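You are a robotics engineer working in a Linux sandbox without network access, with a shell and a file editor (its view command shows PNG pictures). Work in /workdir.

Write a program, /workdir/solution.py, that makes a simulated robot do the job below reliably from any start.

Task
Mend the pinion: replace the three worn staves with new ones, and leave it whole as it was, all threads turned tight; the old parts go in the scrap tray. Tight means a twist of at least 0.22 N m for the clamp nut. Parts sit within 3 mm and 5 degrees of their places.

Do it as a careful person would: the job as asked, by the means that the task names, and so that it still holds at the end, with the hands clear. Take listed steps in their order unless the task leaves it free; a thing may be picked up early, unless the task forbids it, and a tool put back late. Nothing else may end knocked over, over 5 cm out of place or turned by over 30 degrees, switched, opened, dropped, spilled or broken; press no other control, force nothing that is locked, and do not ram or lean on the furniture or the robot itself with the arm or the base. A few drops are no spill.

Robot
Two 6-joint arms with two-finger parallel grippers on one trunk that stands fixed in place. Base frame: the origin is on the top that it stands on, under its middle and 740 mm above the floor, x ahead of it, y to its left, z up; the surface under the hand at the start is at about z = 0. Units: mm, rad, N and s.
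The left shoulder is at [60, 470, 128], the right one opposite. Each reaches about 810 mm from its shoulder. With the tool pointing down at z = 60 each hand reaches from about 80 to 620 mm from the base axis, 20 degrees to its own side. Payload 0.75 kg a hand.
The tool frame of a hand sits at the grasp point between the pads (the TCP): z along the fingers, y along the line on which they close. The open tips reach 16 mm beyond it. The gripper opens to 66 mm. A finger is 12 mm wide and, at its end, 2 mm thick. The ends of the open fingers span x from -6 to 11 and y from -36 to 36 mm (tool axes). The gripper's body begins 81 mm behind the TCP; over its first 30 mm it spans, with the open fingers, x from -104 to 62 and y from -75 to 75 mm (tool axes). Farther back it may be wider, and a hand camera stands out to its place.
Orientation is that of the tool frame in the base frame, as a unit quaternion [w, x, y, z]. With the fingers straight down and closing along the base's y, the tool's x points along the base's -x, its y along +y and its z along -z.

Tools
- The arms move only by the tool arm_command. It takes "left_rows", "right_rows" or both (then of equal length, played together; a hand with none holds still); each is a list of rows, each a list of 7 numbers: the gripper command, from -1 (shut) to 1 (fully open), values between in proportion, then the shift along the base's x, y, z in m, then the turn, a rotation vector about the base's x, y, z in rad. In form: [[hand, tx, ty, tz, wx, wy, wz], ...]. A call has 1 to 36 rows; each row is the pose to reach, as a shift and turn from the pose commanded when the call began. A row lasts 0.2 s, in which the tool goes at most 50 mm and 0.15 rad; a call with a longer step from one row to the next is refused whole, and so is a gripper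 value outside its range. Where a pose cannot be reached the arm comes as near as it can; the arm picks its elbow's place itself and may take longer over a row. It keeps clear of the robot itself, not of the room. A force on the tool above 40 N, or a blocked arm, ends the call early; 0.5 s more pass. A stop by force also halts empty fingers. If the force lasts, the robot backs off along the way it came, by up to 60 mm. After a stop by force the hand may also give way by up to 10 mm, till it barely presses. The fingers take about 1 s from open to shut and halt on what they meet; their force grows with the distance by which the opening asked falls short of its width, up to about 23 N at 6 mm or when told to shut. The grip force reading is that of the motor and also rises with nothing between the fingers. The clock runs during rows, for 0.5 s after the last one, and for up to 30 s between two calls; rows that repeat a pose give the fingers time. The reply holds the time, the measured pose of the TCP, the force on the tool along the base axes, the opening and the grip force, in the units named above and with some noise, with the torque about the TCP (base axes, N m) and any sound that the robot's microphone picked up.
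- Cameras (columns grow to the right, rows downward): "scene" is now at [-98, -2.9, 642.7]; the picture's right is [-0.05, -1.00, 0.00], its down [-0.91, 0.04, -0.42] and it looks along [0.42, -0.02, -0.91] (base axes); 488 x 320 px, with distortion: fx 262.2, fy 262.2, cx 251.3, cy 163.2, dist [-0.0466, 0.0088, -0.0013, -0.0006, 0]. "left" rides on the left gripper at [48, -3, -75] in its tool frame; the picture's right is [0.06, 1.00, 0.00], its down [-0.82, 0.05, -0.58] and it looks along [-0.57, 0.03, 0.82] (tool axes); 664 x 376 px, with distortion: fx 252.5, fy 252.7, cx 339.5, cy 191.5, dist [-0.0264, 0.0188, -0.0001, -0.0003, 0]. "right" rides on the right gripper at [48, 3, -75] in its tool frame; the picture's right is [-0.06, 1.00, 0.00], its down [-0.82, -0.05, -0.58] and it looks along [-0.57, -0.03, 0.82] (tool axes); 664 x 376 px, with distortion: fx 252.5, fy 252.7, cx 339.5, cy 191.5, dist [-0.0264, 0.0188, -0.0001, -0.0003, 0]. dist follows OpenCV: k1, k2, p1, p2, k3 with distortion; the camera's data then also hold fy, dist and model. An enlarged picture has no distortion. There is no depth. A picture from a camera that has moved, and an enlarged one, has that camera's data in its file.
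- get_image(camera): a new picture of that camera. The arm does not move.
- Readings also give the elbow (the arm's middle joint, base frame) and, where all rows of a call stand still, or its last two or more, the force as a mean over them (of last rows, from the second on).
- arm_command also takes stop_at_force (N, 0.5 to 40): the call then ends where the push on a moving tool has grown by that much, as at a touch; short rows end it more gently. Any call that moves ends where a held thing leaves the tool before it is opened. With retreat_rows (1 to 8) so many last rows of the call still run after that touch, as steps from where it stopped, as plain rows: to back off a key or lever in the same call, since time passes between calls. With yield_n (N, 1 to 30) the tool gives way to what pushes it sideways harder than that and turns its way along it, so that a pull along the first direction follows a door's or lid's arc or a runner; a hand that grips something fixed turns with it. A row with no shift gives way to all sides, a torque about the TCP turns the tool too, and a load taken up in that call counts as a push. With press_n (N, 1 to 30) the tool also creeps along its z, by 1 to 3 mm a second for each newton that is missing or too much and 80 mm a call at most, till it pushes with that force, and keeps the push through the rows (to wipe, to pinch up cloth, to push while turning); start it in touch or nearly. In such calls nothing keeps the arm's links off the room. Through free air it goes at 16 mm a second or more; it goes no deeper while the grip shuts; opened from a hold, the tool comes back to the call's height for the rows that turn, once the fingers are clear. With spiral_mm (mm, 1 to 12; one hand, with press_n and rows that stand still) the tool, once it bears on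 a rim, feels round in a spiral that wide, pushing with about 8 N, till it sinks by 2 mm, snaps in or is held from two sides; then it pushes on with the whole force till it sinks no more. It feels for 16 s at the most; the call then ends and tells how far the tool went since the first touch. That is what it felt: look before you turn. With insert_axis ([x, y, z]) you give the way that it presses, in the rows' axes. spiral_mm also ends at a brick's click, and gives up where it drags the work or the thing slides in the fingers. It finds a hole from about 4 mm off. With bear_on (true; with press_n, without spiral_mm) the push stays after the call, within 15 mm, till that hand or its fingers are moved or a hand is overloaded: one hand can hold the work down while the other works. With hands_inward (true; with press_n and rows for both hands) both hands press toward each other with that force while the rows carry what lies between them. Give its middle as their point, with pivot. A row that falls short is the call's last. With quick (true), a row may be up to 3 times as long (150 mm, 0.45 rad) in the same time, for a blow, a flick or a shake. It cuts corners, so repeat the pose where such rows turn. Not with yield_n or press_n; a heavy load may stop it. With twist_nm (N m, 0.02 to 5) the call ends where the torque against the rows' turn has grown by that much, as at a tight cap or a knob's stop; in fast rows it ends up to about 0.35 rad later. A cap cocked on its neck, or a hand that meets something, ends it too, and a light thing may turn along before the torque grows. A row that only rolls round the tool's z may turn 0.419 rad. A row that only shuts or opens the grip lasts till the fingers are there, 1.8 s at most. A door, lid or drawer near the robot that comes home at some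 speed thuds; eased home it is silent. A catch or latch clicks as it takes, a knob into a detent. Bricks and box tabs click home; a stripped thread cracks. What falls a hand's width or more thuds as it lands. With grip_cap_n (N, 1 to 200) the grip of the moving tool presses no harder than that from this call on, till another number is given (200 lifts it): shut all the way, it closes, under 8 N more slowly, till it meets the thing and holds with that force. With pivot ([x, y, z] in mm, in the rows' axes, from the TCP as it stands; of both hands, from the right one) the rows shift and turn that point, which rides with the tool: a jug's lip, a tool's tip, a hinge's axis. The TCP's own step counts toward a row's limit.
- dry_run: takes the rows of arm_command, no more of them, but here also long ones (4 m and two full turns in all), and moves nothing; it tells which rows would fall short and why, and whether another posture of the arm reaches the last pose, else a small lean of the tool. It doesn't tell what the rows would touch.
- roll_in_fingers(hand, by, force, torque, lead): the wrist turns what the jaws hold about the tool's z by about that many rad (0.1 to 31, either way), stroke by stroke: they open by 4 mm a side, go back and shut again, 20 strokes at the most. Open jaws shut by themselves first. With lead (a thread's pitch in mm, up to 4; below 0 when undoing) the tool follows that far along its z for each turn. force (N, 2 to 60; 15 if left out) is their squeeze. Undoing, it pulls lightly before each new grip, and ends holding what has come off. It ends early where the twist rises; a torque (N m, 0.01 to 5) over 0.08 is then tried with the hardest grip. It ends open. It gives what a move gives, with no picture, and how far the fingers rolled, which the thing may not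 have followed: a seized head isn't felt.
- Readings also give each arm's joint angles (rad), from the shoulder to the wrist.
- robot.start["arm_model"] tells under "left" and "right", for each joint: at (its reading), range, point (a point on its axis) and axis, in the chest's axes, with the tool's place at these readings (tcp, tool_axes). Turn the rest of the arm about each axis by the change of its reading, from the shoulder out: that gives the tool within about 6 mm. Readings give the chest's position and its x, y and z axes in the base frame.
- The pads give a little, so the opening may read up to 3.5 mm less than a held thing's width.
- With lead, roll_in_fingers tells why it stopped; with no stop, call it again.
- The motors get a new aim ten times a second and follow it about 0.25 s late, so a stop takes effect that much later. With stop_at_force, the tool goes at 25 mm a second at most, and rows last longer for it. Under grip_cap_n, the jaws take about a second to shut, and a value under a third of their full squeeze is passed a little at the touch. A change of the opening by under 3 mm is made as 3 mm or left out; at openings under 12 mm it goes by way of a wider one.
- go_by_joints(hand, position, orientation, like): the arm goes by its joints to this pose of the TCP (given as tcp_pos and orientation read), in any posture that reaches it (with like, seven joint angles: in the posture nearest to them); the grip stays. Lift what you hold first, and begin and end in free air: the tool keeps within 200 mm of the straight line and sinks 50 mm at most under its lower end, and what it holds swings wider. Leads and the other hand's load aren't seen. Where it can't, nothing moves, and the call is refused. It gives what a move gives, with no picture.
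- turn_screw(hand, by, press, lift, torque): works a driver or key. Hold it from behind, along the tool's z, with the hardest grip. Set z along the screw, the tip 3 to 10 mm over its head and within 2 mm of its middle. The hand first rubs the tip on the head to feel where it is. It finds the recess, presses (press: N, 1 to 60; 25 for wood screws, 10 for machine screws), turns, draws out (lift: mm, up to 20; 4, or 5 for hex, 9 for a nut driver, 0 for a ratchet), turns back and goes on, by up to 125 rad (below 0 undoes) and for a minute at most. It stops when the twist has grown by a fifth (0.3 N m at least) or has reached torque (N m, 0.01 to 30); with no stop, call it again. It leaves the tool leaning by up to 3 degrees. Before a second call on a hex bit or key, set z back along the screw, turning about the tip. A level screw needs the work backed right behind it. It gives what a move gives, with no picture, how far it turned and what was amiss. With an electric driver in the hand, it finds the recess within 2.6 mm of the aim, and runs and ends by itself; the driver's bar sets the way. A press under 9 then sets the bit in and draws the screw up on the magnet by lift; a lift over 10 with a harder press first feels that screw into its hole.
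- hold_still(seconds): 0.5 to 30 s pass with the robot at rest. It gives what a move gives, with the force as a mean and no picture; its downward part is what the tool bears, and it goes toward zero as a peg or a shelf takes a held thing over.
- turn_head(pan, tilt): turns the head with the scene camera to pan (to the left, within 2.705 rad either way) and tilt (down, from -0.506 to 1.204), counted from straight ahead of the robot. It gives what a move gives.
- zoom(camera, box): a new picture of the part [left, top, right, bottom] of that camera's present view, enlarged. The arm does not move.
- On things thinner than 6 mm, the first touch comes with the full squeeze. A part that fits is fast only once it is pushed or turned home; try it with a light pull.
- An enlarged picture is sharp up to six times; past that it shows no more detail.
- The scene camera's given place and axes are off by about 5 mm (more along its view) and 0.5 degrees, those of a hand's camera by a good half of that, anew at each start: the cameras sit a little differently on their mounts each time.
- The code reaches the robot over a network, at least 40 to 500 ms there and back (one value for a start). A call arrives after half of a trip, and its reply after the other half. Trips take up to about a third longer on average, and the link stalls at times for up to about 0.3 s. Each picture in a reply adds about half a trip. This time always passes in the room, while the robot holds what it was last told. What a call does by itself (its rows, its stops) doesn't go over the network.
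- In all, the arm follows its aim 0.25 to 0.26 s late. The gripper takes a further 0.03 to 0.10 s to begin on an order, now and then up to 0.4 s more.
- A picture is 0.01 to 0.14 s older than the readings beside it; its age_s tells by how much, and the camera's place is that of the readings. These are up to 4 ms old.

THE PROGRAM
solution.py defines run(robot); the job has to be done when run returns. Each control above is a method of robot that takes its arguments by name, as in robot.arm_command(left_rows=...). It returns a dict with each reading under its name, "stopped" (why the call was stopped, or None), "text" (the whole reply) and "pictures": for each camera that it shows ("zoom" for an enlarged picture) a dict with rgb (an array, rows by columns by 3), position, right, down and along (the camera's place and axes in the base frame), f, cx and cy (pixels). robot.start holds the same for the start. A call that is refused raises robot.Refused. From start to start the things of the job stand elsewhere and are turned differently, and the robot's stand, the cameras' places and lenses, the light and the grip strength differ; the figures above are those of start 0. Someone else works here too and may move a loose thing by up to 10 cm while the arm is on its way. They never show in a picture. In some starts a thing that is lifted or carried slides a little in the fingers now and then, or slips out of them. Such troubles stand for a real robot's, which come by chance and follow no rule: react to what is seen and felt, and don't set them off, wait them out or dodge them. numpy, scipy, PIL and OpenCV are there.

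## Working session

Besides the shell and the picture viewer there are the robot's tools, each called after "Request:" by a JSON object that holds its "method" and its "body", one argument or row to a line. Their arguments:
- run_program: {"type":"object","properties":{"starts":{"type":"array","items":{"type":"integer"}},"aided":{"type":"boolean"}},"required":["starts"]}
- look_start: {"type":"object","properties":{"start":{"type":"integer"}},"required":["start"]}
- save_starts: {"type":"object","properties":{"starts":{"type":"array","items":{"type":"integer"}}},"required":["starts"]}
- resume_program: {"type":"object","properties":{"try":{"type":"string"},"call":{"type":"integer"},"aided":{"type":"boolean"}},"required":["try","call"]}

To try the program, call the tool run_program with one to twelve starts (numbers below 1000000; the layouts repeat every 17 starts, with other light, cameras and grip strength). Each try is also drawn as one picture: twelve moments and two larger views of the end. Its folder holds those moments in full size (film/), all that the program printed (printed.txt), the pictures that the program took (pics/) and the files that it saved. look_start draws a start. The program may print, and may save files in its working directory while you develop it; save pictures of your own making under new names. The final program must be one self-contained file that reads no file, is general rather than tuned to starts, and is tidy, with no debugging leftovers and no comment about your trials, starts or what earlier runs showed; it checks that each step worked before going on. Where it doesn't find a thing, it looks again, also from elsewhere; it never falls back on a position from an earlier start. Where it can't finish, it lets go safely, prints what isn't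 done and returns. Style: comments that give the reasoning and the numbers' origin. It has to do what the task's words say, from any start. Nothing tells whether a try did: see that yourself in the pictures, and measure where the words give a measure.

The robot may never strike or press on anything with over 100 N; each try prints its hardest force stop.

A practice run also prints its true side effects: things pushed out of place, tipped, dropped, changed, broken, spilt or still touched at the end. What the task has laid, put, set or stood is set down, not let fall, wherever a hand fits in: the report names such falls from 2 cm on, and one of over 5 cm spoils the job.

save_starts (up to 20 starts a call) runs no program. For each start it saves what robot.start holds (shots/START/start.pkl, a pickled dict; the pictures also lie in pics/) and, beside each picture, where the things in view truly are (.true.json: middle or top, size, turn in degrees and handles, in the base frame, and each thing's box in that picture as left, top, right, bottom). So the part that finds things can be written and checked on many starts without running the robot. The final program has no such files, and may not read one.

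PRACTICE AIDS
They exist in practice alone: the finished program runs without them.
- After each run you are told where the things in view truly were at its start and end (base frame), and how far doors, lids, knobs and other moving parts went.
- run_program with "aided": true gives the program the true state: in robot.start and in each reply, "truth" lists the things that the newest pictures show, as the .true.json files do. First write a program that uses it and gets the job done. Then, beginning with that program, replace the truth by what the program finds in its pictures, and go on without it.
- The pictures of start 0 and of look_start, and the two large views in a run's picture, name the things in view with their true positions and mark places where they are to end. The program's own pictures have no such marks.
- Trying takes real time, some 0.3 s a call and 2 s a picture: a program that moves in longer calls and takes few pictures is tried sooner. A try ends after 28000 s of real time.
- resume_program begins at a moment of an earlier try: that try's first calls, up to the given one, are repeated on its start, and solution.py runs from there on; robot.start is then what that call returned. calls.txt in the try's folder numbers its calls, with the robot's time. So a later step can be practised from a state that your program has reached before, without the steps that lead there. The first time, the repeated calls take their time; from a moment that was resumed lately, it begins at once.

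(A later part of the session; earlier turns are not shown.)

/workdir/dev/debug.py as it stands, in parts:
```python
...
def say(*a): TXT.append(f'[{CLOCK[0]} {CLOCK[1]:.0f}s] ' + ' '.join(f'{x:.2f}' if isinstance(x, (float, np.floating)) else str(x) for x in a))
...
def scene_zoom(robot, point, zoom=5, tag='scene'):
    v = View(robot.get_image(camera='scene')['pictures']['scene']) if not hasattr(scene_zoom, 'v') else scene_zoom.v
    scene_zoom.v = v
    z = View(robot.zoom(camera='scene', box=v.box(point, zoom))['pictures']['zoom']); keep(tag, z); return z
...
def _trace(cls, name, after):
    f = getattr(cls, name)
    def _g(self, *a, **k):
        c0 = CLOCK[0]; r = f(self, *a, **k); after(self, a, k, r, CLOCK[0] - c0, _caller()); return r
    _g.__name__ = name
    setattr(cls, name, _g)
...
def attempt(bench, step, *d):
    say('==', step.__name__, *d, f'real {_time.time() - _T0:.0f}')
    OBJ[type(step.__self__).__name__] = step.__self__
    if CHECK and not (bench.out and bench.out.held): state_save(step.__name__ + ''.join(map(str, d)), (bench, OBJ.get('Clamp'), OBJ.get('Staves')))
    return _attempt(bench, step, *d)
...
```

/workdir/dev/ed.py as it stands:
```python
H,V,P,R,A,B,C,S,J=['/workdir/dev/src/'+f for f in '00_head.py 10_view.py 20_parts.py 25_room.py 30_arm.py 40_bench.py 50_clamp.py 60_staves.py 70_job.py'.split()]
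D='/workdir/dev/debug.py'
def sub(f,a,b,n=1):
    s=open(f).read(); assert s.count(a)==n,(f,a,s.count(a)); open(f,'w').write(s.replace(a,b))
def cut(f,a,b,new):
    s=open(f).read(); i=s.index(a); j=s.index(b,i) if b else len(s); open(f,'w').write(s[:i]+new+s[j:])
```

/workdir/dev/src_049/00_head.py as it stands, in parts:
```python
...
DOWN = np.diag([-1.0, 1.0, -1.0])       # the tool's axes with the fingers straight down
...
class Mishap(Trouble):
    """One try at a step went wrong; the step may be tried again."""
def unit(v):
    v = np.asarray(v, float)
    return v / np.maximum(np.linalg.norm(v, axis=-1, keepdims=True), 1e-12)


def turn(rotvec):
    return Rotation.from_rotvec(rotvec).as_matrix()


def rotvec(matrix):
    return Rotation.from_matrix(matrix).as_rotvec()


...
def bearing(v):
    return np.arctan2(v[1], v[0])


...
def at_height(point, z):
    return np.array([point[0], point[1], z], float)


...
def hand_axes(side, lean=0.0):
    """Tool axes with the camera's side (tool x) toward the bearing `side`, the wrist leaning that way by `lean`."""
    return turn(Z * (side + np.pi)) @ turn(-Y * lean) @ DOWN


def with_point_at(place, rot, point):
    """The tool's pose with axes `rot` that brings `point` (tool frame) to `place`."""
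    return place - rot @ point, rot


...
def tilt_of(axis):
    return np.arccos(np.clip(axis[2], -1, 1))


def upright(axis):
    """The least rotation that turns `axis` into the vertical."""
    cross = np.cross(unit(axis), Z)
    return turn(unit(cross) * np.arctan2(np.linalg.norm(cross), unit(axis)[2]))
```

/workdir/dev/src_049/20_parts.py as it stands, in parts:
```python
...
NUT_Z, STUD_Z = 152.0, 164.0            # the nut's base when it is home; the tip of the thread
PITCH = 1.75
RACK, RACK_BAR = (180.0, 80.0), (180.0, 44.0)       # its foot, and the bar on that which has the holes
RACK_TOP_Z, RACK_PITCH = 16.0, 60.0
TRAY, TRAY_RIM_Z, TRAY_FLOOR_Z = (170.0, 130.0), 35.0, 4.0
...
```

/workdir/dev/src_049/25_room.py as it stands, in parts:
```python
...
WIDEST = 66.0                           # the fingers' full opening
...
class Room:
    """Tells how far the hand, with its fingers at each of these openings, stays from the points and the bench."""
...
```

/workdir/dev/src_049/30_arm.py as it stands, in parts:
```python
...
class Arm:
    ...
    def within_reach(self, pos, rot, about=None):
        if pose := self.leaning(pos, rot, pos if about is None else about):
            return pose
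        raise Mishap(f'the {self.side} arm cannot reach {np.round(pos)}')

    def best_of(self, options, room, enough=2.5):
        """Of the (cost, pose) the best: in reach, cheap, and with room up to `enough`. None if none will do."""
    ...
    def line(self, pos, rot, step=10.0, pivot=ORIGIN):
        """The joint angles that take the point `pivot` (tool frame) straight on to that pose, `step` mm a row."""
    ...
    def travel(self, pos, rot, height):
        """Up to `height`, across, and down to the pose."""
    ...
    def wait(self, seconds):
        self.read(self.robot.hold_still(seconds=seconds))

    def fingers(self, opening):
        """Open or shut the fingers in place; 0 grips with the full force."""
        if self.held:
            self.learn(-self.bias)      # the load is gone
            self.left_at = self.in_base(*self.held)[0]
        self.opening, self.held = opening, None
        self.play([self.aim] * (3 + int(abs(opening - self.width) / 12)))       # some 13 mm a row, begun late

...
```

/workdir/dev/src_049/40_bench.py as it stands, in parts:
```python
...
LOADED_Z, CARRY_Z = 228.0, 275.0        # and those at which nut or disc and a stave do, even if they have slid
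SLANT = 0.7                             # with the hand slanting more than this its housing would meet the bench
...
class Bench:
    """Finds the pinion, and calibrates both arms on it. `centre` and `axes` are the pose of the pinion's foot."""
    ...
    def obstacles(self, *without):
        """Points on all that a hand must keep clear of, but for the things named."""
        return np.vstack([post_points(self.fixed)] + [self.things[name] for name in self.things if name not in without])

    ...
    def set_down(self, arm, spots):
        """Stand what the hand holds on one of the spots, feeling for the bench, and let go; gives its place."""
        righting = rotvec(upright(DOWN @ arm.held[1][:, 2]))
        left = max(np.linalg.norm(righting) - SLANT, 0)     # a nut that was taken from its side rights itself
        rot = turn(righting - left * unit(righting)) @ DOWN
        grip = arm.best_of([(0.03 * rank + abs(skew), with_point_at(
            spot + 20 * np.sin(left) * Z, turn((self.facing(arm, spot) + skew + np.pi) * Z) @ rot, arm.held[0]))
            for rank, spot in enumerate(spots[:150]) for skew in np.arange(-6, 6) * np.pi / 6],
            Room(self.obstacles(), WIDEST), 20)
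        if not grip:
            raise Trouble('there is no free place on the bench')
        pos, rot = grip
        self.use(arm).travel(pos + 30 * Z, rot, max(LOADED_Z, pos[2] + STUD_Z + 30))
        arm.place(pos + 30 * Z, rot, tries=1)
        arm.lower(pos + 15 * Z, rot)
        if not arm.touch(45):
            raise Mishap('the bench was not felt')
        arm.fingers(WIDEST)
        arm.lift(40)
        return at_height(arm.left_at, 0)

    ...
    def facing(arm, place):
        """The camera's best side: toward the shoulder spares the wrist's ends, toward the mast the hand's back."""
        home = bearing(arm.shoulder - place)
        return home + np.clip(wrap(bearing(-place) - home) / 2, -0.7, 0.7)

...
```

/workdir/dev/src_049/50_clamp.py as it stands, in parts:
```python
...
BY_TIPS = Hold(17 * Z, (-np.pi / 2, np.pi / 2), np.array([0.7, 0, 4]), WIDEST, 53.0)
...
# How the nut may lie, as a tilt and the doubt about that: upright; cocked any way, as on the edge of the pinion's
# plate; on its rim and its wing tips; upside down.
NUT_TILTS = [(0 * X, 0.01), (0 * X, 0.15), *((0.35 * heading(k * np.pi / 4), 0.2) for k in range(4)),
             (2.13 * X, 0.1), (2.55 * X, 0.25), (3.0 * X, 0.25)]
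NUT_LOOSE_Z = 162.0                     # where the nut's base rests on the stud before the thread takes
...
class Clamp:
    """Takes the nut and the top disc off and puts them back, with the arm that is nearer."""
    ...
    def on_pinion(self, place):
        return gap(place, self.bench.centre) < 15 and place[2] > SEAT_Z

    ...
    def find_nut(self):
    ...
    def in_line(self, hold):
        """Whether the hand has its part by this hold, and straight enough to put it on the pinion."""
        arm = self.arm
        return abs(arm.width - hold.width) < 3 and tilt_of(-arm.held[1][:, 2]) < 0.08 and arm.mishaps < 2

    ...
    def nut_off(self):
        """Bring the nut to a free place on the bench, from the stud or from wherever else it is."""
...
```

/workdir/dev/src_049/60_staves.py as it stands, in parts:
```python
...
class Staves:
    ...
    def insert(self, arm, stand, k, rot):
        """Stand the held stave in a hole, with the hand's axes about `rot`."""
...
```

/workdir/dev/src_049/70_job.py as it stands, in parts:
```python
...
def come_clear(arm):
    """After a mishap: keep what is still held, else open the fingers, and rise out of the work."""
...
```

```bash
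cd /workdir && cat > /tmp/e.py <<'EOF'
import sys; sys.path.insert(0,'/workdir/dev')
from ed import *
sub(P, "PITCH = 1.75\n", "PITCH = 1.75\nNUT_LYING = 2.13                        # its tilt when it lies on its rim and its wing tips\n")
sub(C, "(2.13 * X, 0.1), (2.55", "(NUT_LYING * X, 0.1), (2.55")
sub(C, "# plate; on its rim and its wing tips; upside down.", "# plate; lying; upside down.")
cut(B, "        righting = rotvec(upright(DOWN @ arm.held[1][:, 2]))", "        if not grip:", '''        # A nut that was taken from its side rights itself from a tilt of 0.85 rad. Where the hand cannot slant enough
        # for that, the nut is laid with its top toward the shoulder, from where it can be taken more nearly in line.
        top = DOWN @ arm.held[1][:, 2]
        laid = tilt_of(top) > SLANT + 0.85
        slant = np.clip(tilt_of(top) - laid * NUT_LYING, 0, SLANT)
        slanted, rise = turn(slant * unit(np.cross(top, Z))) @ DOWN, 20 * np.sin(tilt_of(top) - slant) * Z

        def pose(spot, skew):
            yaw = bearing(arm.shoulder - spot) - bearing(top) if laid else self.facing(arm, spot) + np.pi
            return with_point_at(spot + rise, turn((yaw + skew) * Z) @ slanted, arm.held[0])
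        grip = arm.best_of([(0.03 * rank + abs(skew), pose(spot, skew))
                            for rank, spot in enumerate(spots[:150]) for skew in np.arange(-6, 6) * np.pi / 6],
                           Room(self.obstacles(), WIDEST), 20)
''')
EOF
python3 /tmp/e.py && sed -n '/def set_down/,/def let_go/p' dev/src/40_bench.py && cat > dev/y15.py <<'EOF'
SEED = 1
def main(robot):
    """practice only: let the nut fall on the open bench, and fetch it again"""
    rng = np.random.default_rng(int(abs(robot.start['left_tcp_pos'][0] * robot.start['right_tcp_pos'][1]) * 100) + SEED)
    bench = Bench(robot); attempt(bench, bench.survey); clamp = Clamp(bench); arm = clamp.arm
    attempt(bench, clamp.nut_off)
    def take_nut(self):
        if not arm.held:
            if self.on_pinion((fit := self.find_nut()).pos):
                self.nut_off(); raise Mishap('was on the stud')
            self.take_nut(fit)
        if not self.in_line(BY_TIPS):
            self.nut_off(); raise Mishap('regrip')
    def drop(name, spot):
        way = at_height(spot - bench.centre, 0); d = rng.uniform(95, np.linalg.norm(way))
        p = at_height(bench.centre + unit(way) * d, LOADED_Z)
        try:
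            arm.travel(*arm.within_reach(p, hand_axes(clamp.side + rng.uniform(-1.5, 1.5), rng.uniform(0.2, 0.5))), LOADED_Z)
            arm.fingers(WIDEST); arm.wait(1.5); say('!! SLIP', name, round(d), arm.pos.round())
        except Mishap as e: say('!! NATURAL', e)
        come_clear(arm)
    out = []
    try:
        for i in range(NUT_DROPS):
            attempt(bench, take_nut.__get__(clamp)); drop('nut', clamp.nut)
            clamp.nut = at_height(arm.left_at, 0)
            attempt(bench, clamp.nut_off); out.append('n')
        attempt(bench, take_nut.__get__(clamp)); out.append('held')
    except Trouble as e: out.append(f'NUT {e}')
    print(*out); say('OUT', *out)
    attempt(bench, bench.let_go)
NUT_DROPS = 5

_trace(Clamp, 'drag_nut', lambda c, args, k, r, n, who: (say('!! DRAGGED', args[0].side, r, c.nut), scene_zoom(c.bench.robot, c.nut, 2.5, 'dragged')))
_trace(Clamp, 'take_nut', lambda c, args, k, r, n, who: say('!! TOOK tilt', round(np.degrees(tilt_of(args[0].rot[:, 2]))), 'rel', round(np.degrees(tilt_of(-c.arm.held[1][:, 2]))), 'w', c.arm.width, args[0].pos.round()))
EOF
python3 dev/build.py dev/y15.py; cat dev/tr.sh; sed -n '/^def _trace/,/^$/p' dev/debug.py
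```

```text
    def set_down(self, arm, spots):
        """Stand what the hand holds on one of the spots, feeling for the bench, and let go; gives its place."""
        # A nut that was taken from its side rights itself from a tilt of 0.85 rad. Where the hand cannot slant enough
        # for that, the nut is laid with its top toward the shoulder, from where it can be taken more nearly in line.
        top = DOWN @ arm.held[1][:, 2]
        laid = tilt_of(top) > SLANT + 0.85
        slant = np.clip(tilt_of(top) - laid * NUT_LYING, 0, SLANT)
        slanted, rise = turn(slant * unit(np.cross(top, Z))) @ DOWN, 20 * np.sin(tilt_of(top) - slant) * Z

        def pose(spot, skew):
            yaw = bearing(arm.shoulder - spot) - bearing(top) if laid else self.facing(arm, spot) + np.pi
            return with_point_at(spot + rise, turn((yaw + skew) * Z) @ slanted, arm.held[0])
        grip = arm.best_of([(0.03 * rank + abs(skew), pose(spot, skew))
                            for rank, spot in enumerate(spots[:150]) for skew in np.arange(-6, 6) * np.pi / 6],
                           Room(self.obstacles(), WIDEST), 20)
        if not grip:
            raise Trouble('there is no free place on the bench')
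        pos, rot = grip
        self.use(arm).travel(pos + 30 * Z, rot, max(LOADED_Z, pos[2] + STUD_Z + 30))
        arm.place(pos + 30 * Z, rot, tries=1)
        arm.lower(pos + 15 * Z, rot)
        if not arm.touch(45):
            raise Mishap('the bench was not felt')
        arm.fingers(WIDEST)
        arm.lift(40)
        return at_height(arm.left_at, 0)

    def let_go(self):
#!/bin/bash
# tr.sh run-number : troubles per start
for d in /workdir/runs/$1_*; do echo "--- $(basename $d)"; grep '!!\|== \|LOOSE\|STOPPED\|Error\|LOOKM' $d/say.txt | sed 's/ real [0-9]*//; s/ [a-z_]*<[a-z_]*$//' | grep -v 'it lost its hold' | awk '/== /{s=s" "$4;next}{if(s)print " =="s; s=""; print substr($0,1,150)}END{print " =="s}'; done
def _trace(cls, name, after):
    f = getattr(cls, name)
    def _g(self, *a, **k):
        c0 = CLOCK[0]; r = f(self, *a, **k); after(self, a, k, r, CLOCK[0] - c0, _caller()); return r
    _g.__name__ = name
    setattr(cls, name, _g)
def _arm(name):
    def _after(a, args, k, r, n, who):
        if who.split('<')[0] in ('lift', 'lower', 'place', 'touch', 'twist', 'travel', 'ease'): return
        say(f'  {a.side[0]}.{name}', *[x for x in args[:1] if np.ndim(x) == 0], f'({n})', who.split('<')[0], 'pos', a.pos.round(1), 'lag', a.lag().round(1), 'w', a.width, f'tz {a.torque[2]:.2f}', '' if r is None else r)
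    _trace(Arm, name, _after)
for _n in ('place', 'lift', 'lower', 'glide', 'roll', 'twist', 'touch', 'fingers', 'jiggle', 'travel', 'ease', 'creep'): _arm(_n)
_trace(Arm, 'calibrate', lambda a, args, k, r, n, who: say('CAL', a.side, r, np.degrees(a.zeros), a.shift, a.eye))
_trace(Arm, 'best_of', lambda s, args, k, r, n, who: say('GRIP', who, s.side, *(['None'] if r is None else [r[0], 'side', np.degrees(yaw_of(r[1])), 'lean', np.degrees(lean_on(r[1][2])), 'room', args[1].at(*r)])))
_trace(Bench, 'free_spots', lambda s, args, k, r, n, who: say('SPOTS', len(r), r[:1]))
_trace(Bench, 'find_oblong', lambda s, args, k, r, n, who: say('OBLONG', args[0], r[0], np.degrees(r[1])))
```

Request:
{"method": "run_program", "body": {
  "starts": [0,2,9,4,16,1,12,3]
}}

```text
start 0: the program ran to its end; ended at 1544 s after 614 calls; force stops 0; side effects: none; picture: runs/050_start0/film.png
truly, at the start (base frame, mm): pale stave middle [298.0, 333.0, 54.0], turned -94.0 degrees; pale stave middle [230.0, 75.0, 76.0], turned -90.0 degrees; pale stave middle [294.0, 273.0, 54.0], turned -94.0 degrees; pale stave middle [160.0, 75.0, 76.0], turned -90.0 degrees; pale stave middle [290.0, 213.0, 54.0], turned -94.0 degrees; pale stave middle [160.0, 5.0, 76.0], turned -90.0 degrees; top disc middle [195.0, 40.0, 133.0], turned -90.0 degrees; clamp nut middle [195.0, 40.0, 165.0], turned -90.0 degrees; worn stave middle [145.0, 40.0, 76.0], turned -90.0 degrees; scrap top [234.0, -188.0, 4.0], turned -118.0 degrees; stave rack middle [294.0, 273.0, 8.0], turned -94.0 degrees; lantern leaflet middle [459.0, -210.0, 133.0], turned -90.0 degrees; scrap tray middle [234.0, -188.0, 18.0], turned -118.0 degrees
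truly, at the end (base frame, mm): pale stave middle [195.0, -10.0, 76.0], turned -90.0 degrees; pale stave middle [298.0, 333.0, 54.0], turned -94.0 degrees; pale stave middle [245.0, 40.0, 76.0], turned -90.0 degrees; pale stave middle [230.0, 75.0, 76.0], turned -90.0 degrees; pale stave middle [294.0, 273.0, 54.0], turned -94.0 degrees; pale stave middle [160.0, 75.0, 76.0], turned -90.0 degrees; pale stave middle [290.0, 213.0, 54.0], turned -94.0 degrees; pale stave middle [160.0, 5.0, 76.0], turned -90.0 degrees; top disc middle [195.0, 40.0, 133.0], turned -90.0 degrees; clamp nut middle [393.0, 134.0, 9.0], turned 45.0 degrees; worn stave middle [230.0, 5.0, 76.0], turned -90.0 degrees; worn stave middle [145.0, 40.0, 76.0], turned -90.0 degrees; scrap top [234.0, -188.0, 4.0], turned -118.0 degrees; stave rack middle [294.0, 273.0, 8.0], turned -94.0 degrees; lantern leaflet middle [459.0, -210.0, 133.0], turned -90.0 degrees; scrap tray middle [234.0, -188.0, 18.0], turned -118.0 degrees
n n NUT regrip

start 2: the program ran to its end; ended at 1411 s after 469 calls; force stops 0; side effects: none; picture: runs/050_start2/film.png
truly, at the start (base frame, mm): pale stave middle [121.0, 337.0, 54.0], turned -83.0 degrees; pale stave middle [128.0, 277.0, 54.0], turned -83.0 degrees; pale stave middle [110.0, 75.0, 76.0], turned -90.0 degrees; pale stave middle [135.0, 217.0, 54.0], turned -83.0 degrees; pale stave middle [110.0, 5.0, 76.0], turned -90.0 degrees; top disc middle [145.0, 40.0, 133.0], turned -90.0 degrees; clamp nut middle [145.0, 40.0, 165.0], turned -90.0 degrees; worn stave middle [95.0, 40.0, 76.0], turned -90.0 degrees; scrap top [152.0, -180.0, 4.0], turned -126.0 degrees; stave rack middle [128.0, 277.0, 8.0], turned -83.0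 degrees; lantern leaflet middle [401.0, -137.0, 133.0], turned -96.0 degrees
truly, at the end (base frame, mm): pale stave middle [145.0, -10.0, 76.0], turned -90.0 degrees; pale stave middle [121.0, 336.0, 54.0], turned -82.0 degrees; pale stave middle [195.0, 40.0, 76.0], turned -90.0 degrees; pale stave middle [129.0, 277.0, 54.0], turned -82.0 degrees; pale stave middle [110.0, 75.0, 76.0], turned -90.0 degrees; pale stave middle [138.0, 218.0, 54.0], turned -82.0 degrees; pale stave middle [110.0, 5.0, 76.0], turned -90.0 degrees; top disc middle [145.0, 40.0, 133.0], turned -90.0 degrees; worn stave middle [180.0, 5.0, 76.0], turned -90.0 degrees; worn stave middle [145.0, 90.0, 76.0], turned -90.0 degrees; scrap top [152.0, -180.0, 4.0], turned -126.0 degrees; lantern leaflet middle [401.0, -137.0, 133.0], turned -96.0 degrees; stave rack middle [129.0, 277.0, 8.0], turned -82.0 degrees; scrap tray middle [152.0, -180.0, 18.0], turned -126.0 degrees
n n NUT the nut was not found

start 9: the program ran to its end; ended at 1890 s after 751 calls; force stops 0; side effects: lp nut was dropped, not set down; picture: runs/050_start9/film.png
truly, at the start (base frame, mm): pale stave middle [295.0, -60.0, 76.0], turned -90.0 degrees; pale stave middle [228.0, 289.0, 54.0], turned -114.0 degrees; pale stave middle [330.0, 25.0, 76.0], turned -90.0 degrees; pale stave middle [204.0, 234.0, 54.0], turned -114.0 degrees; pale stave middle [260.0, 25.0, 76.0], turned -90.0 degrees; pale stave middle [179.0, 179.0, 54.0], turned -114.0 degrees; pale stave middle [260.0, -45.0, 76.0], turned -90.0 degrees; top disc middle [295.0, -10.0, 133.0], turned -90.0 degrees; clamp nut middle [295.0, -10.0, 165.0], turned -90.0 degrees; worn stave middle [330.0, -45.0, 76.0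], turned -90.0 degrees; worn stave middle [295.0, 40.0, 76.0], turned -90.0 degrees; worn stave middle [245.0, -10.0, 76.0], turned -90.0 degrees; scrap top [257.0, -291.0, 4.0], turned -88.0 degrees; stave rack middle [204.0, 234.0, 8.0], turned -114.0 degrees; scrap tray middle [257.0, -291.0, 18.0], turned -88.0 degrees; lantern leaflet middle [582.0, -183.0, 133.0], turned -88.0 degrees
truly, at the end (base frame, mm): pale stave middle [295.0, -60.0, 76.0], turned -90.0 degrees; pale stave middle [228.0, 289.0, 54.0], turned -114.0 degrees; pale stave middle [330.0, 25.0, 76.0], turned -90.0 degrees; pale stave middle [204.0, 234.0, 54.0], turned -114.0 degrees; pale stave middle [260.0, 25.0, 76.0], turned -90.0 degrees; pale stave middle [179.0, 179.0, 54.0], turned -114.0 degrees; pale stave middle [260.0, -45.0, 76.0], turned -90.0 degrees; top disc middle [295.0, -10.0, 133.0], turned -90.0 degrees; clamp nut middle [383.0, -167.0, 9.0], turned 132.0 degrees; worn stave middle [330.0, -45.0, 76.0], turned -90.0 degrees; worn stave middle [295.0, 40.0, 76.0], turned -90.0 degrees; worn stave middle [245.0, -10.0, 76.0], turned -90.0 degrees; scrap top [257.0, -291.0, 4.0], turned -88.0 degrees; scrap tray middle [257.0, -291.0, 18.0], turned -88.0 degrees; stave rack middle [204.0, 234.0, 8.0], turned -114.0 degrees; lantern leaflet middle [582.0, -183.0, 133.0], turned -88.0 degrees
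n n n n NUT regrip

start 4: the program ran to its end; ended at 1238 s after 519 calls; force stops 0; side effects: none; picture: runs/050_start4/film.png
truly, at the start (base frame, mm): pale stave middle [245.0, -10.0, 76.0], turned -90.0 degrees; pale stave middle [375.0, 271.0, 54.0], turned -59.0 degrees; pale stave middle [280.0, 75.0, 76.0], turned -90.0 degrees; pale stave middle [407.0, 220.0, 54.0], turned -59.0 degrees; pale stave middle [210.0, 75.0, 76.0], turned -90.0 degrees; pale stave middle [438.0, 168.0, 54.0], turned -59.0 degrees; pale stave middle [210.0, 5.0, 76.0], turned -90.0 degrees; top disc middle [245.0, 40.0, 133.0], turned -90.0 degrees; clamp nut middle [245.0, 40.0, 165.0], turned -90.0 degrees; worn stave middle [280.0, 5.0, 76.0], turned -90.0 degrees; worn stave middle [245.0, 90.0, 76.0], turned -90.0 degrees; worn stave middle [195.0, 40.0, 76.0], turned -90.0 degrees; scrap top [289.0, -172.0, 4.0], turned -59.0 degrees; scrap tray middle [289.0, -172.0, 18.0], turned -59.0 degrees; stave rack middle [407.0, 220.0, 8.0], turned -59.0 degrees; lantern leaflet middle [536.0, -228.0, 133.0], turned -100.0 degrees
truly, at the end (base frame, mm): pale stave middle [245.0, -10.0, 76.0], turned -90.0 degrees; pale stave middle [375.0, 271.0, 54.0], turned -59.0 degrees; pale stave middle [295.0, 40.0, 76.0], turned -90.0 degrees; pale stave middle [280.0, 75.0, 76.0], turned -90.0 degrees; pale stave middle [407.0, 220.0, 54.0], turned -59.0 degrees; pale stave middle [210.0, 75.0, 76.0], turned -90.0 degrees; pale stave middle [438.0, 168.0, 54.0], turned -59.0 degrees; pale stave middle [210.0, 5.0, 76.0], turned -90.0 degrees; top disc middle [245.0, 40.0, 133.0], turned -90.0 degrees; clamp nut middle [232.0, 360.0, 9.0],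 turned -132.0 degrees; worn stave middle [280.0, 5.0, 76.0], turned -90.0 degrees; worn stave middle [245.0, 90.0, 76.0], turned -90.0 degrees; worn stave middle [195.0, 40.0, 76.0], turned -90.0 degrees; scrap top [289.0, -172.0, 4.0], turned -59.0 degrees; lantern leaflet middle [536.0, -228.0, 133.0], turned -100.0 degrees; scrap tray middle [289.0, -172.0, 18.0], turned -59.0 degrees
n NUT the left arm was stopped: a pose was out of reach

start 16: the program ran to its end; ended at 1481 s after 578 calls; force stops 0; side effects: lp nut was dropped, not set down; picture: runs/050_start16/film.png
truly, at the start (base frame, mm): pale stave middle [295.0, -110.0, 76.0], turned -90.0 degrees; pale stave middle [181.0, 290.0, 54.0], turned -80.0 degrees; pale stave middle [330.0, -25.0, 76.0], turned -90.0 degrees; pale stave middle [191.0, 230.0, 54.0], turned -80.0 degrees; pale stave middle [260.0, -25.0, 76.0], turned -90.0 degrees; pale stave middle [202.0, 171.0, 54.0], turned -80.0 degrees; pale stave middle [260.0, -95.0, 76.0], turned -90.0 degrees; top disc middle [295.0, -60.0, 133.0], turned -90.0 degrees; clamp nut middle [295.0, -60.0, 165.0], turned -90.0 degrees; worn stave middle [330.0, -95.0, 76.0], turned -90.0 degrees; worn stave middle [295.0, -10.0, 76.0], turned -90.0 degrees; worn stave middle [245.0, -60.0, 76.0], turned -90.0 degrees; scrap top [227.0, -260.0, 4.0], turned -126.0 degrees; scrap tray middle [227.0, -260.0, 18.0], turned -126.0 degrees; lantern leaflet middle [545.0, -263.0, 133.0], turned -86.0 degrees; stave rack middle [191.0, 230.0, 8.0], turned -80.0 degrees
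truly, at the end (base frame, mm): pale stave middle [295.0, -110.0, 76.0], turned -90.0 degrees; pale stave middle [181.0, 290.0, 54.0], turned -80.0 degrees; pale stave middle [330.0, -25.0, 76.0], turned -90.0 degrees; pale stave middle [191.0, 230.0, 54.0], turned -80.0 degrees; pale stave middle [260.0, -25.0, 76.0], turned -90.0 degrees; pale stave middle [202.0, 171.0, 54.0], turned -80.0 degrees; pale stave middle [260.0, -95.0, 76.0], turned -90.0 degrees; top disc middle [295.0, -60.0, 133.0], turned -90.0 degrees; clamp nut middle [49.0, -176.0, 13.0], turned 141.0 degrees; worn stave middle [330.0, -95.0, 76.0], turned -90.0 degrees; worn stave middle [295.0, -10.0, 76.0], turned -90.0 degrees; worn stave middle [245.0, -60.0, 76.0], turned -90.0 degrees; scrap top [227.0, -260.0, 4.0], turned -126.0 degrees; scrap tray middle [227.0, -260.0, 18.0], turned -126.0 degrees; lantern leaflet middle [545.0, -263.0, 133.0], turned -86.0 degrees; stave rack middle [191.0, 230.0, 8.0], turned -80.0 degrees
n n n n n held

start 1: the program ran to its end; ended at 1586 s after 657 calls; force stops 0; side effects: none; picture: runs/050_start1/film.png
truly, at the start (base frame, mm): pale stave middle [245.0, -60.0, 76.0], turned -90.0 degrees; pale stave middle [402.0, 280.0, 54.0], turned -108.0 degrees; pale stave middle [280.0, 25.0, 76.0], turned -90.0 degrees; pale stave middle [384.0, 223.0, 54.0], turned -108.0 degrees; pale stave middle [210.0, 25.0, 76.0], turned -90.0 degrees; pale stave middle [365.0, 166.0, 54.0], turned -108.0 degrees; pale stave middle [210.0, -45.0, 76.0], turned -90.0 degrees; top disc middle [245.0, -10.0, 133.0], turned -90.0 degrees; clamp nut middle [245.0, -10.0, 165.0], turned -90.0 degrees; worn stave middle [280.0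, -45.0, 76.0], turned -90.0 degrees; worn stave middle [245.0, 40.0, 76.0], turned -90.0 degrees; worn stave middle [195.0, -10.0, 76.0], turned -90.0 degrees; scrap top [218.0, -265.0, 4.0], turned -106.0 degrees; scrap tray middle [218.0, -265.0, 18.0], turned -106.0 degrees; stave rack middle [384.0, 223.0, 8.0], turned -108.0 degrees; lantern leaflet middle [510.0, -273.0, 133.0], turned -101.0 degrees
truly, at the end (base frame, mm): pale stave middle [245.0, -60.0, 76.0], turned -90.0 degrees; pale stave middle [402.0, 280.0, 54.0], turned -108.0 degrees; pale stave middle [295.0, -10.0, 76.0], turned -90.0 degrees; pale stave middle [280.0, 25.0, 76.0], turned -90.0 degrees; pale stave middle [384.0, 223.0, 54.0], turned -108.0 degrees; pale stave middle [210.0, 25.0, 76.0], turned -90.0 degrees; pale stave middle [365.0, 166.0, 54.0], turned -108.0 degrees; pale stave middle [210.0, -45.0, 76.0], turned -90.0 degrees; top disc middle [245.0, -10.0, 133.0], turned -90.0 degrees; clamp nut middle [347.0, -152.0, 9.0], turned -42.0 degrees; worn stave middle [280.0, -45.0, 76.0], turned -90.0 degrees; worn stave middle [245.0, 40.0, 76.0], turned -90.0 degrees; worn stave middle [195.0, -10.0, 76.0], turned -90.0 degrees; scrap top [218.0, -265.0, 4.0], turned -106.0 degrees; lantern leaflet middle [510.0, -273.0, 133.0], turned -101.0 degrees; scrap tray middle [218.0, -265.0, 18.0], turned -106.0 degrees
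n n NUT regrip

start 12: the program ran to its end; ended at 1684 s after 693 calls; force stops 0; side effects: none; picture: runs/050_start12/film.png
truly, at the start (base frame, mm): pale stave middle [295.0, -10.0, 76.0], turned -90.0 degrees; pale stave middle [224.0, 347.0, 54.0], turned -81.0 degrees; pale stave middle [330.0, 75.0, 76.0], turned -90.0 degrees; pale stave middle [233.0, 288.0, 54.0], turned -81.0 degrees; pale stave middle [260.0, 75.0, 76.0], turned -90.0 degrees; pale stave middle [242.0, 229.0, 54.0], turned -81.0 degrees; pale stave middle [260.0, 5.0, 76.0], turned -90.0 degrees; top disc middle [295.0, 40.0, 133.0], turned -90.0 degrees; clamp nut middle [295.0, 40.0, 165.0], turned -90.0 degrees; worn stave middle [330.0, 5.0, 76.0], turned -90.0 degrees; worn stave middle [295.0, 90.0, 76.0], turned -90.0 degrees; worn stave middle [245.0, 40.0, 76.0], turned -90.0 degrees; scrap top [275.0, -242.0, 4.0], turned -61.0 degrees; stave rack middle [233.0, 288.0, 8.0], turned -81.0 degrees; scrap tray middle [275.0, -242.0, 18.0], turned -61.0 degrees; lantern leaflet middle [551.0, -229.0, 133.0], turned -90.0 degrees
truly, at the end (base frame, mm): pale stave middle [295.0, -10.0, 76.0], turned -90.0 degrees; pale stave middle [224.0, 347.0, 54.0], turned -81.0 degrees; pale stave middle [345.0, 40.0, 76.0], turned -90.0 degrees; pale stave middle [330.0, 75.0, 76.0], turned -90.0 degrees; pale stave middle [233.0, 288.0, 54.0], turned -81.0 degrees; pale stave middle [260.0, 75.0, 76.0], turned -90.0 degrees; pale stave middle [242.0, 229.0, 54.0], turned -81.0 degrees; pale stave middle [260.0, 5.0, 76.0], turned -90.0 degrees; top disc middle [295.0, 40.0, 133.0], turned -90.0 degrees; clamp nut middle [126.0, 141.0, 9.0], turned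 -169.0 degrees; worn stave middle [330.0, 5.0, 76.0], turned -90.0 degrees; worn stave middle [295.0, 90.0, 76.0], turned -90.0 degrees; worn stave middle [245.0, 40.0, 76.0], turned -90.0 degrees; scrap top [275.0, -242.0, 4.0], turned -61.0 degrees; stave rack middle [233.0, 288.0, 8.0], turned -81.0 degrees; scrap tray middle [275.0, -242.0, 18.0], turned -61.0 degrees
n n NUT regrip

start 3: the program ran to its end; ended at 950 s after 378 calls; force stops 0; side effects: lp nut was dropped, not set down; picture: runs/050_start3/film.png
truly, at the start (base frame, mm): pale stave middle [354.0, 307.0, 54.0], turned -95.0 degrees; pale stave middle [349.0, 247.0, 54.0], turned -95.0 degrees; pale stave middle [160.0, 75.0, 76.0], turned -90.0 degrees; pale stave middle [344.0, 187.0, 54.0], turned -95.0 degrees; pale stave middle [160.0, 5.0, 76.0], turned -90.0 degrees; top disc middle [195.0, 40.0, 133.0], turned -90.0 degrees; clamp nut middle [195.0, 40.0, 165.0], turned -90.0 degrees; worn stave middle [145.0, 40.0, 76.0], turned -90.0 degrees; scrap top [164.0, -217.0, 4.0], turned -60.0 degrees; stave rack middle [349.0, 247.0, 8.0], turned -95.0 degrees; scrap tray middle [164.0, -217.0, 18.0], turned -60.0 degrees; lantern leaflet middle [511.0, -145.0, 133.0], turned -87.0 degrees
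truly, at the end (base frame, mm): pale stave middle [195.0, -10.0, 76.0], turned -90.0 degrees; pale stave middle [354.0, 307.0, 54.0], turned -95.0 degrees; pale stave middle [245.0, 40.0, 76.0], turned -90.0 degrees; pale stave middle [230.0, 75.0, 76.0], turned -90.0 degrees; pale stave middle [349.0, 247.0, 54.0], turned -95.0 degrees; pale stave middle [160.0, 75.0, 76.0], turned -90.0 degrees; pale stave middle [344.0, 187.0, 54.0], turned -95.0 degrees; pale stave middle [160.0, 5.0, 76.0], turned -90.0 degrees; top disc middle [195.0, 40.0, 133.0], turned -90.0 degrees; clamp nut middle [44.0, 202.0, 13.0], turned -142.0 degrees; worn stave middle [230.0, 5.0, 76.0], turned -90.0 degrees; worn stave middle [195.0, 90.0, 76.0], turned -90.0 degrees; worn stave middle [145.0, 40.0, 76.0], turned -90.0 degrees; scrap top [164.0, -217.0, 4.0], turned -60.0 degrees; stave rack middle [349.0, 247.0, 8.0], turned -95.0 degrees; scrap tray middle [164.0, -217.0, 18.0], turned -60.0 degrees
n n n n n held
```

```bash
cd /workdir && for s in 0 9 1; do echo "--- $s"; grep "!!\|GRIP" runs/050_start$s/say.txt | sed 's/pick_up<<genexpr>/PICK/; s/set_down<nut_off/SET/' | grep -v "regrip" | cut -c1-150 | head -42; done
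```

```text
--- 0
[121 327s] GRIP SET left [399.54 132.13  19.21] side 166.71 lean -0.34 room 28.56
[141 374s] GRIP PICK left [461.01 124.2   21.35] side 165.50 lean 0.83 room 32.90
[148 393s] !! TOOK tilt 1 rel 0 w 53.20 [461. 125.   0.]
[151 402s] !! SLIP nut 167 [352.  91. 229.]
[165 443s] GRIP PICK left [414.6  130.05  18.42] side 56.28 lean 42.88 room 19.97
[173 471s] !! TOOK tilt 123 rel 80 w 53.20 [405. 115.  15.]
[173 471s] GRIP SET left [450.65 239.97  31.62] side 178.72 lean -40.11 room 16.19
[190 509s] GRIP PICK left [452.76 239.58  21.4 ] side 179.85 lean 0.80 room 76.86
[198 530s] !! TOOK tilt 1 rel 0 w 53.20 [452. 240.   0.]
[201 539s] !! SLIP nut 156 [316. 137. 228.]
[215 578s] GRIP PICK left [368.34 154.03  19.34] side -167.81 lean 2.26 room 13.38
[220 598s] !! TOOK tilt 123 rel 120 w 53.20 [378. 156.  15.]
[220 598s] GRIP SET left [475.17 174.31  20.61] side 144.45 lean -0.00 room 67.29
[236 634s] GRIP PICK left [473.25 177.76  18.57] side 145.90 lean 31.53 room 36.03
[242 657s] !! TOOK tilt 123 rel 91 w 53.20 [486. 169.  15.]
[245 663s] GRIP SET left [392.98 138.95  32.77] side 135.28 lean -0.00 room 22.88
[268 710s] GRIP PICK left [389.83 145.12  18.83] side 136.42 lean 20.13 room 9.44
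[275 735s] !! TOOK tilt 123 rel 103 w 53.20 [400. 136.  15.]
[278 741s] GRIP SET left [393.42 138.53  28.45] side 135.23 lean -0.00 room 22.24
[299 785s] GRIP PICK left [388.29 143.37  19.41] side 133.52 lean 19.59 room 9.92
[306 809s] !! TOOK tilt 123 rel 103 w 53.20 [397. 134.  15.]
[309 816s] GRIP SET left [393.47 126.67  27.47] side 134.40 lean -0.00 room 20.33
[330 860s] GRIP PICK left [387.73 130.83  19.09] side 134.99 lean 19.92 room 17.59
[338 886s] !! TOOK tilt 123 rel 103 w 53.20 [397. 122.  15.]
[341 892s] GRIP SET left [392.83 139.13  28.19] side 135.19 lean -0.00 room 23.19
[365 942s] GRIP PICK left [391.94 140.89  19.27] side 135.25 lean 19.68 room 14.34
[372 966s] !! TOOK tilt 123 rel 103 w 53.20 [401. 131.  15.]
[375 972s] GRIP SET left [392.45 127.81  27.62] side 134.03 lean -0.00 room 20.16
[395 1014s] GRIP PICK left [387.54 132.26  20.15] side 134.34 lean 25.16 room 5.28
[403 1041s] !! TOOK tilt 123 rel 97 w 53.20 [398. 122.  16.]
[406 1047s] GRIP SET left [392.42 139.49  29.95] side 135.37 lean -0.00 room 23.51
[425 1088s] GRIP PICK left [385.87 148.09  19.7 ] side 132.48 lean 19.62 room 4.74
[432 1112s] !! TOOK tilt 123 rel 103 w 53.20 [395. 138.  15.]
[435 1118s] GRIP SET left [392.28 127.91  27.69] side 134.30 lean -0.00 room 20.11
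[455 1161s] GRIP PICK left [387.98 132.98  19.2 ] side 134.72 lean 19.57 room 17.05
[463 1187s] !! TOOK tilt 123 rel 103 w 53.20 [397. 124.  15.]
[466 1194s] GRIP SET left [393.81 126.34  27.49] side 134.32 lean -0.00 room 20.30
[486 1236s] GRIP PICK left [389.34 131.18  18.67] side 135.23 lean 20.02 room 18.12
[492 1258s] !! TOOK tilt 123 rel 103 w 53.20 [399. 122.  14.]
[495 1264s] GRIP SET left [393.44 138.53  28.34] side 135.13 lean -0.00 room 22.39
[519 1314s] GRIP PICK left [391.11 144.53  19.  ] side 135.62 lean 19.98 room 10.78
[525 1336s] !! TOOK tilt 123 rel 103 w 53.20 [401. 135.  15.]
--- 9
[123 327s] GRIP SET right [ 401.44 -167.86   21.9 ] side -170.58 lean -0.03 room 21.32
[139 362s] GRIP PICK right [ 403.   -165.33   20.2 ] side -169.99 lean 0.97 room 20.29
[146 381s] !! TOOK tilt 1 rel 0 w 53.20 [ 403. -166.   -1.]
[149 392s] !! SLIP nut 135 [ 374. -119.  226.]
[160 423s] GRIP PICK right [375.9  -96.36  17.75] side -65.60 lean 42.72 room 9.94
[166 445s] !! TOOK tilt 123 rel 80 w 53.20 [369. -80.  15.]
[166 445s] GRIP SET right [ 400.21 -181.47   31.06] side 98.12 lean -40.11 room 15.66
[185 491s] GRIP PICK right [ 398.8  -176.82   20.5 ] side 101.09 lean -0.08 room 20.43
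[190 509s] !! TOOK tilt 1 rel 0 w 53.20 [ 399. -176.   -0.]
[193 519s] !! SLIP nut 126 [ 362. -114.  228.]
[203 546s] GRIP PICK right [ 397.02 -122.25   18.87] side 134.53 lean -2.84 room 8.57
[208 564s] !! TOOK tilt 123 rel 126 w 53.20 [ 403. -128.   15.]
[208 564s] GRIP SET right [ 407.53 -283.55   20.5 ] side -120.63 lean -4.00 room 20.87
[226 604s] GRIP PICK right [ 403.52 -290.86   17.29] side -118.72 lean 37.46 room 0.50
[231 626s] !! TOOK tilt 123 rel 86 w 53.20 [ 412. -276.   14.]
[234 633s] GRIP SET right [ 400.19 -157.16   32.28] side 100.75 lean -40.11 room 16.85
[254 678s] GRIP PICK right [ 400.3  -157.86   20.46] side 100.74 lean -0.20 room 24.82
[260 698s] !! TOOK tilt 1 rel 0 w 53.20 [ 401. -157.   -1.]
[264 712s] !! SLIP nut 95 [353. -86. 227.]
[278 756s] GRIP PICK right [ 369.06 -134.71   18.44] side -83.50 lean 42.92 room 4.97
[285 784s] !! TOOK tilt 123 rel 80 w 53.20 [ 367. -117.   15.]
[285 784s] GRIP SET right [ 413.97 -410.16   30.23] side 132.66 lean -40.11 room 14.81
[303 825s] GRIP PICK right [ 411.41 -405.34   19.89] side 133.68 lean 1.03 room 27.04
[311 847s] !! TOOK tilt 1 rel 0 w 53.20 [ 411. -405.   -1.]
[314 856s] !! SLIP nut 267 [ 371. -262.  229.]
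[328 896s] GRIP PICK right [ 457.33 -250.34   18.89] side -2.81 lean -2.99 room 7.97
[336 924s] !! TOOK tilt 123 rel 126 w 53.20 [ 449. -250.   15.]
[336 924s] GRIP SET right [ 393.77 -161.73   20.1 ] side -137.40 lean -4.12 room 22.40
[355 966s] GRIP PICK right [ 387.62 -166.11   18.41] side -137.03 lean 31.55 room 8.25
[363 992s] !! TOOK tilt 123 rel 91 w 53.20 [ 399. -156.   15.]
[366 998s] GRIP SET right [ 393.33 -162.16   32.36] side -137.29 lean -0.00 room 27.32
[387 1041s] GRIP PICK right [ 385.28 -168.58   18.96] side -137.34 lean 25.79 room 16.66
[394 1065s] !! TOOK tilt 123 rel 97 w 53.20 [ 396. -159.   15.]
[397 1071s] GRIP SET right [ 391.88 -163.43   30.05] side -137.55 lean -0.00 room 27.46
[420 1118s] GRIP PICK right [ 388.35 -167.1    18.87] side -136.41 lean 31.38 room 8.46
[428 1145s] !! TOOK tilt 123 rel 92 w 53.20 [ 400. -156.   15.]
[431 1151s] GRIP SET right [ 392.56 -162.87   31.49] side -137.27 lean -0.00 room 27.32
[452 1193s] GRIP PICK right [ 382.24 -170.02   19.48] side -140.05 lean 25.54 room 16.71
[458 1216s] !! TOOK tilt 123 rel 97 w 53.20 [ 393. -161.   15.]
[461 1222s] GRIP SET right [ 391.45 -163.91   29.34] side -137.22 lean -0.00 room 27.29
[484 1269s] GRIP PICK right [ 386.45 -167.36   18.55] side -136.83 lean 31.52 room 8.69
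[492 1296s] !! TOOK tilt 123 rel 92 w 53.20 [ 398. -157.   15.]
--- 1
[118 305s] GRIP SET right [ 352.37 -155.83   20.78] side -168.42 lean 0.05 room 16.86
[135 341s] GRIP PICK right [ 353.33 -157.32   19.49] side -167.95 lean 0.51 room 16.61
[143 361s] !! TOOK tilt 1 rel 0 w 53.30 [ 353. -157.   -2.]
[146 370s] !! SLIP nut 181 [ 351. -155.  227.]
[156 396s] GRIP PICK right [ 365.16 -132.22   17.22] side 101.90 lean 14.56 room 4.88
[163 422s] !! TOOK tilt 123 rel 109 w 53.30 [ 368. -144.   13.]
[163 422s] GRIP SET right [ 308.8  -414.88   26.78] side -136.30 lean -0.00 room 25.09
[184 467s] GRIP PICK right [ 305.17 -422.09   17.39] side -135.66 lean 37.30 room 16.11
[191 493s] !! TOOK tilt 123 rel 86 w 53.30 [ 318. -411.   14.]
[194 499s] GRIP SET right [ 328.43 -155.71   31.03] side -137.85 lean -40.11 room 9.37
[215 542s] GRIP PICK right [ 330.7  -145.36   19.98] side -114.88 lean 0.50 room 1.96
[221 561s] !! TOOK tilt 1 rel 0 w 53.30 [ 331. -146.   -1.]
[224 569s] !! SLIP nut 109 [ 303. -101.  228.]
[238 611s] GRIP PICK right None
[238 611s] GRIP PICK right [ 325.47 -158.3    20.92] side -172.21 lean -0.00 room 9.37
[246 635s] !! TOOK tilt 123 rel 0 w 11.10 [ 319. -154.   14.]
[246 635s] GRIP SET right [ 316.85 -412.45   26.24] side 100.68 lean 0.29 room 17.79
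[264 676s] GRIP PICK right [ 302.27 -410.3    17.48] side -157.02 lean 20.11 room 7.51
[271 701s] !! TOOK tilt 123 rel 103 w 53.30 [ 315. -405.   13.]
[274 706s] GRIP SET right [ 344.08 -152.9    29.71] side -131.67 lean -0.00 room 20.25
[295 749s] GRIP PICK right [ 340.11 -157.93   17.91] side -129.52 lean 25.78 room 15.40
[301 771s] !! TOOK tilt 123 rel 97 w 53.30 [ 349. -147.   14.]
[304 777s] GRIP SET right [ 345.13 -151.7    31.13] side -131.76 lean -0.00 room 20.29
[329 826s] GRIP PICK right [ 340.87 -157.05   17.57] side -130.80 lean 25.73 room 14.86
[337 853s] !! TOOK tilt 123 rel 97 w 53.30 [ 350. -146.   13.]
[340 859s] GRIP SET right [ 345.64 -151.1    31.74] side -131.85 lean -0.00 room 20.34
[362 903s] GRIP PICK right [ 337.63 -160.52   17.93] side -131.38 lean 25.79 room 15.06
[369 927s] !! TOOK tilt 123 rel 97 w 53.30 [ 347. -150.   14.]
[372 933s] GRIP SET right [ 344.2  -152.72   30.43] side -131.81 lean -0.00 room 20.32
[393 975s] GRIP PICK right [ 340.56 -157.72   17.38] side -133.68 lean 25.81 room 15.65
[400 999s] !! TOOK tilt 123 rel 97 w 53.30 [ 351. -147.   13.]
[403 1005s] GRIP SET right [ 345.81 -150.83   30.38] side -132.17 lean -0.00 room 20.50
[427 1052s] GRIP PICK right [ 341.52 -156.98   17.57] side -131.81 lean 25.85 room 14.74
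[432 1072s] !! TOOK tilt 123 rel 97 w 53.30 [ 351. -146.   13.]
[435 1079s] GRIP SET right [ 345.3  -151.41   30.66] side -132.12 lean -0.00 room 20.47
[459 1126s] GRIP PICK right [ 341.29 -155.9    17.4 ] side -130.81 lean 25.84 room 14.20
[467 1152s] !! TOOK tilt 123 rel 97 w 53.30 [ 351. -145.   13.]
[470 1158s] GRIP SET right [ 344.88 -151.95   31.82] side -131.83 lean -0.00 room 20.33
[491 1201s] GRIP PICK right [ 341.38 -156.01   17.64] side -130.60 lean 25.83 room 14.61
[497 1223s] !! TOOK tilt 123 rel 97 w 53.30 [ 351. -145.   14.]
[500 1229s] GRIP SET right [ 344.46 -152.41   31.52] side -131.86 lean -0.00 room 20.34
[526 1280s] GRIP PICK right [ 340.16 -155.85   17.51] side -130.78 lean 25.78 room 14.75
```

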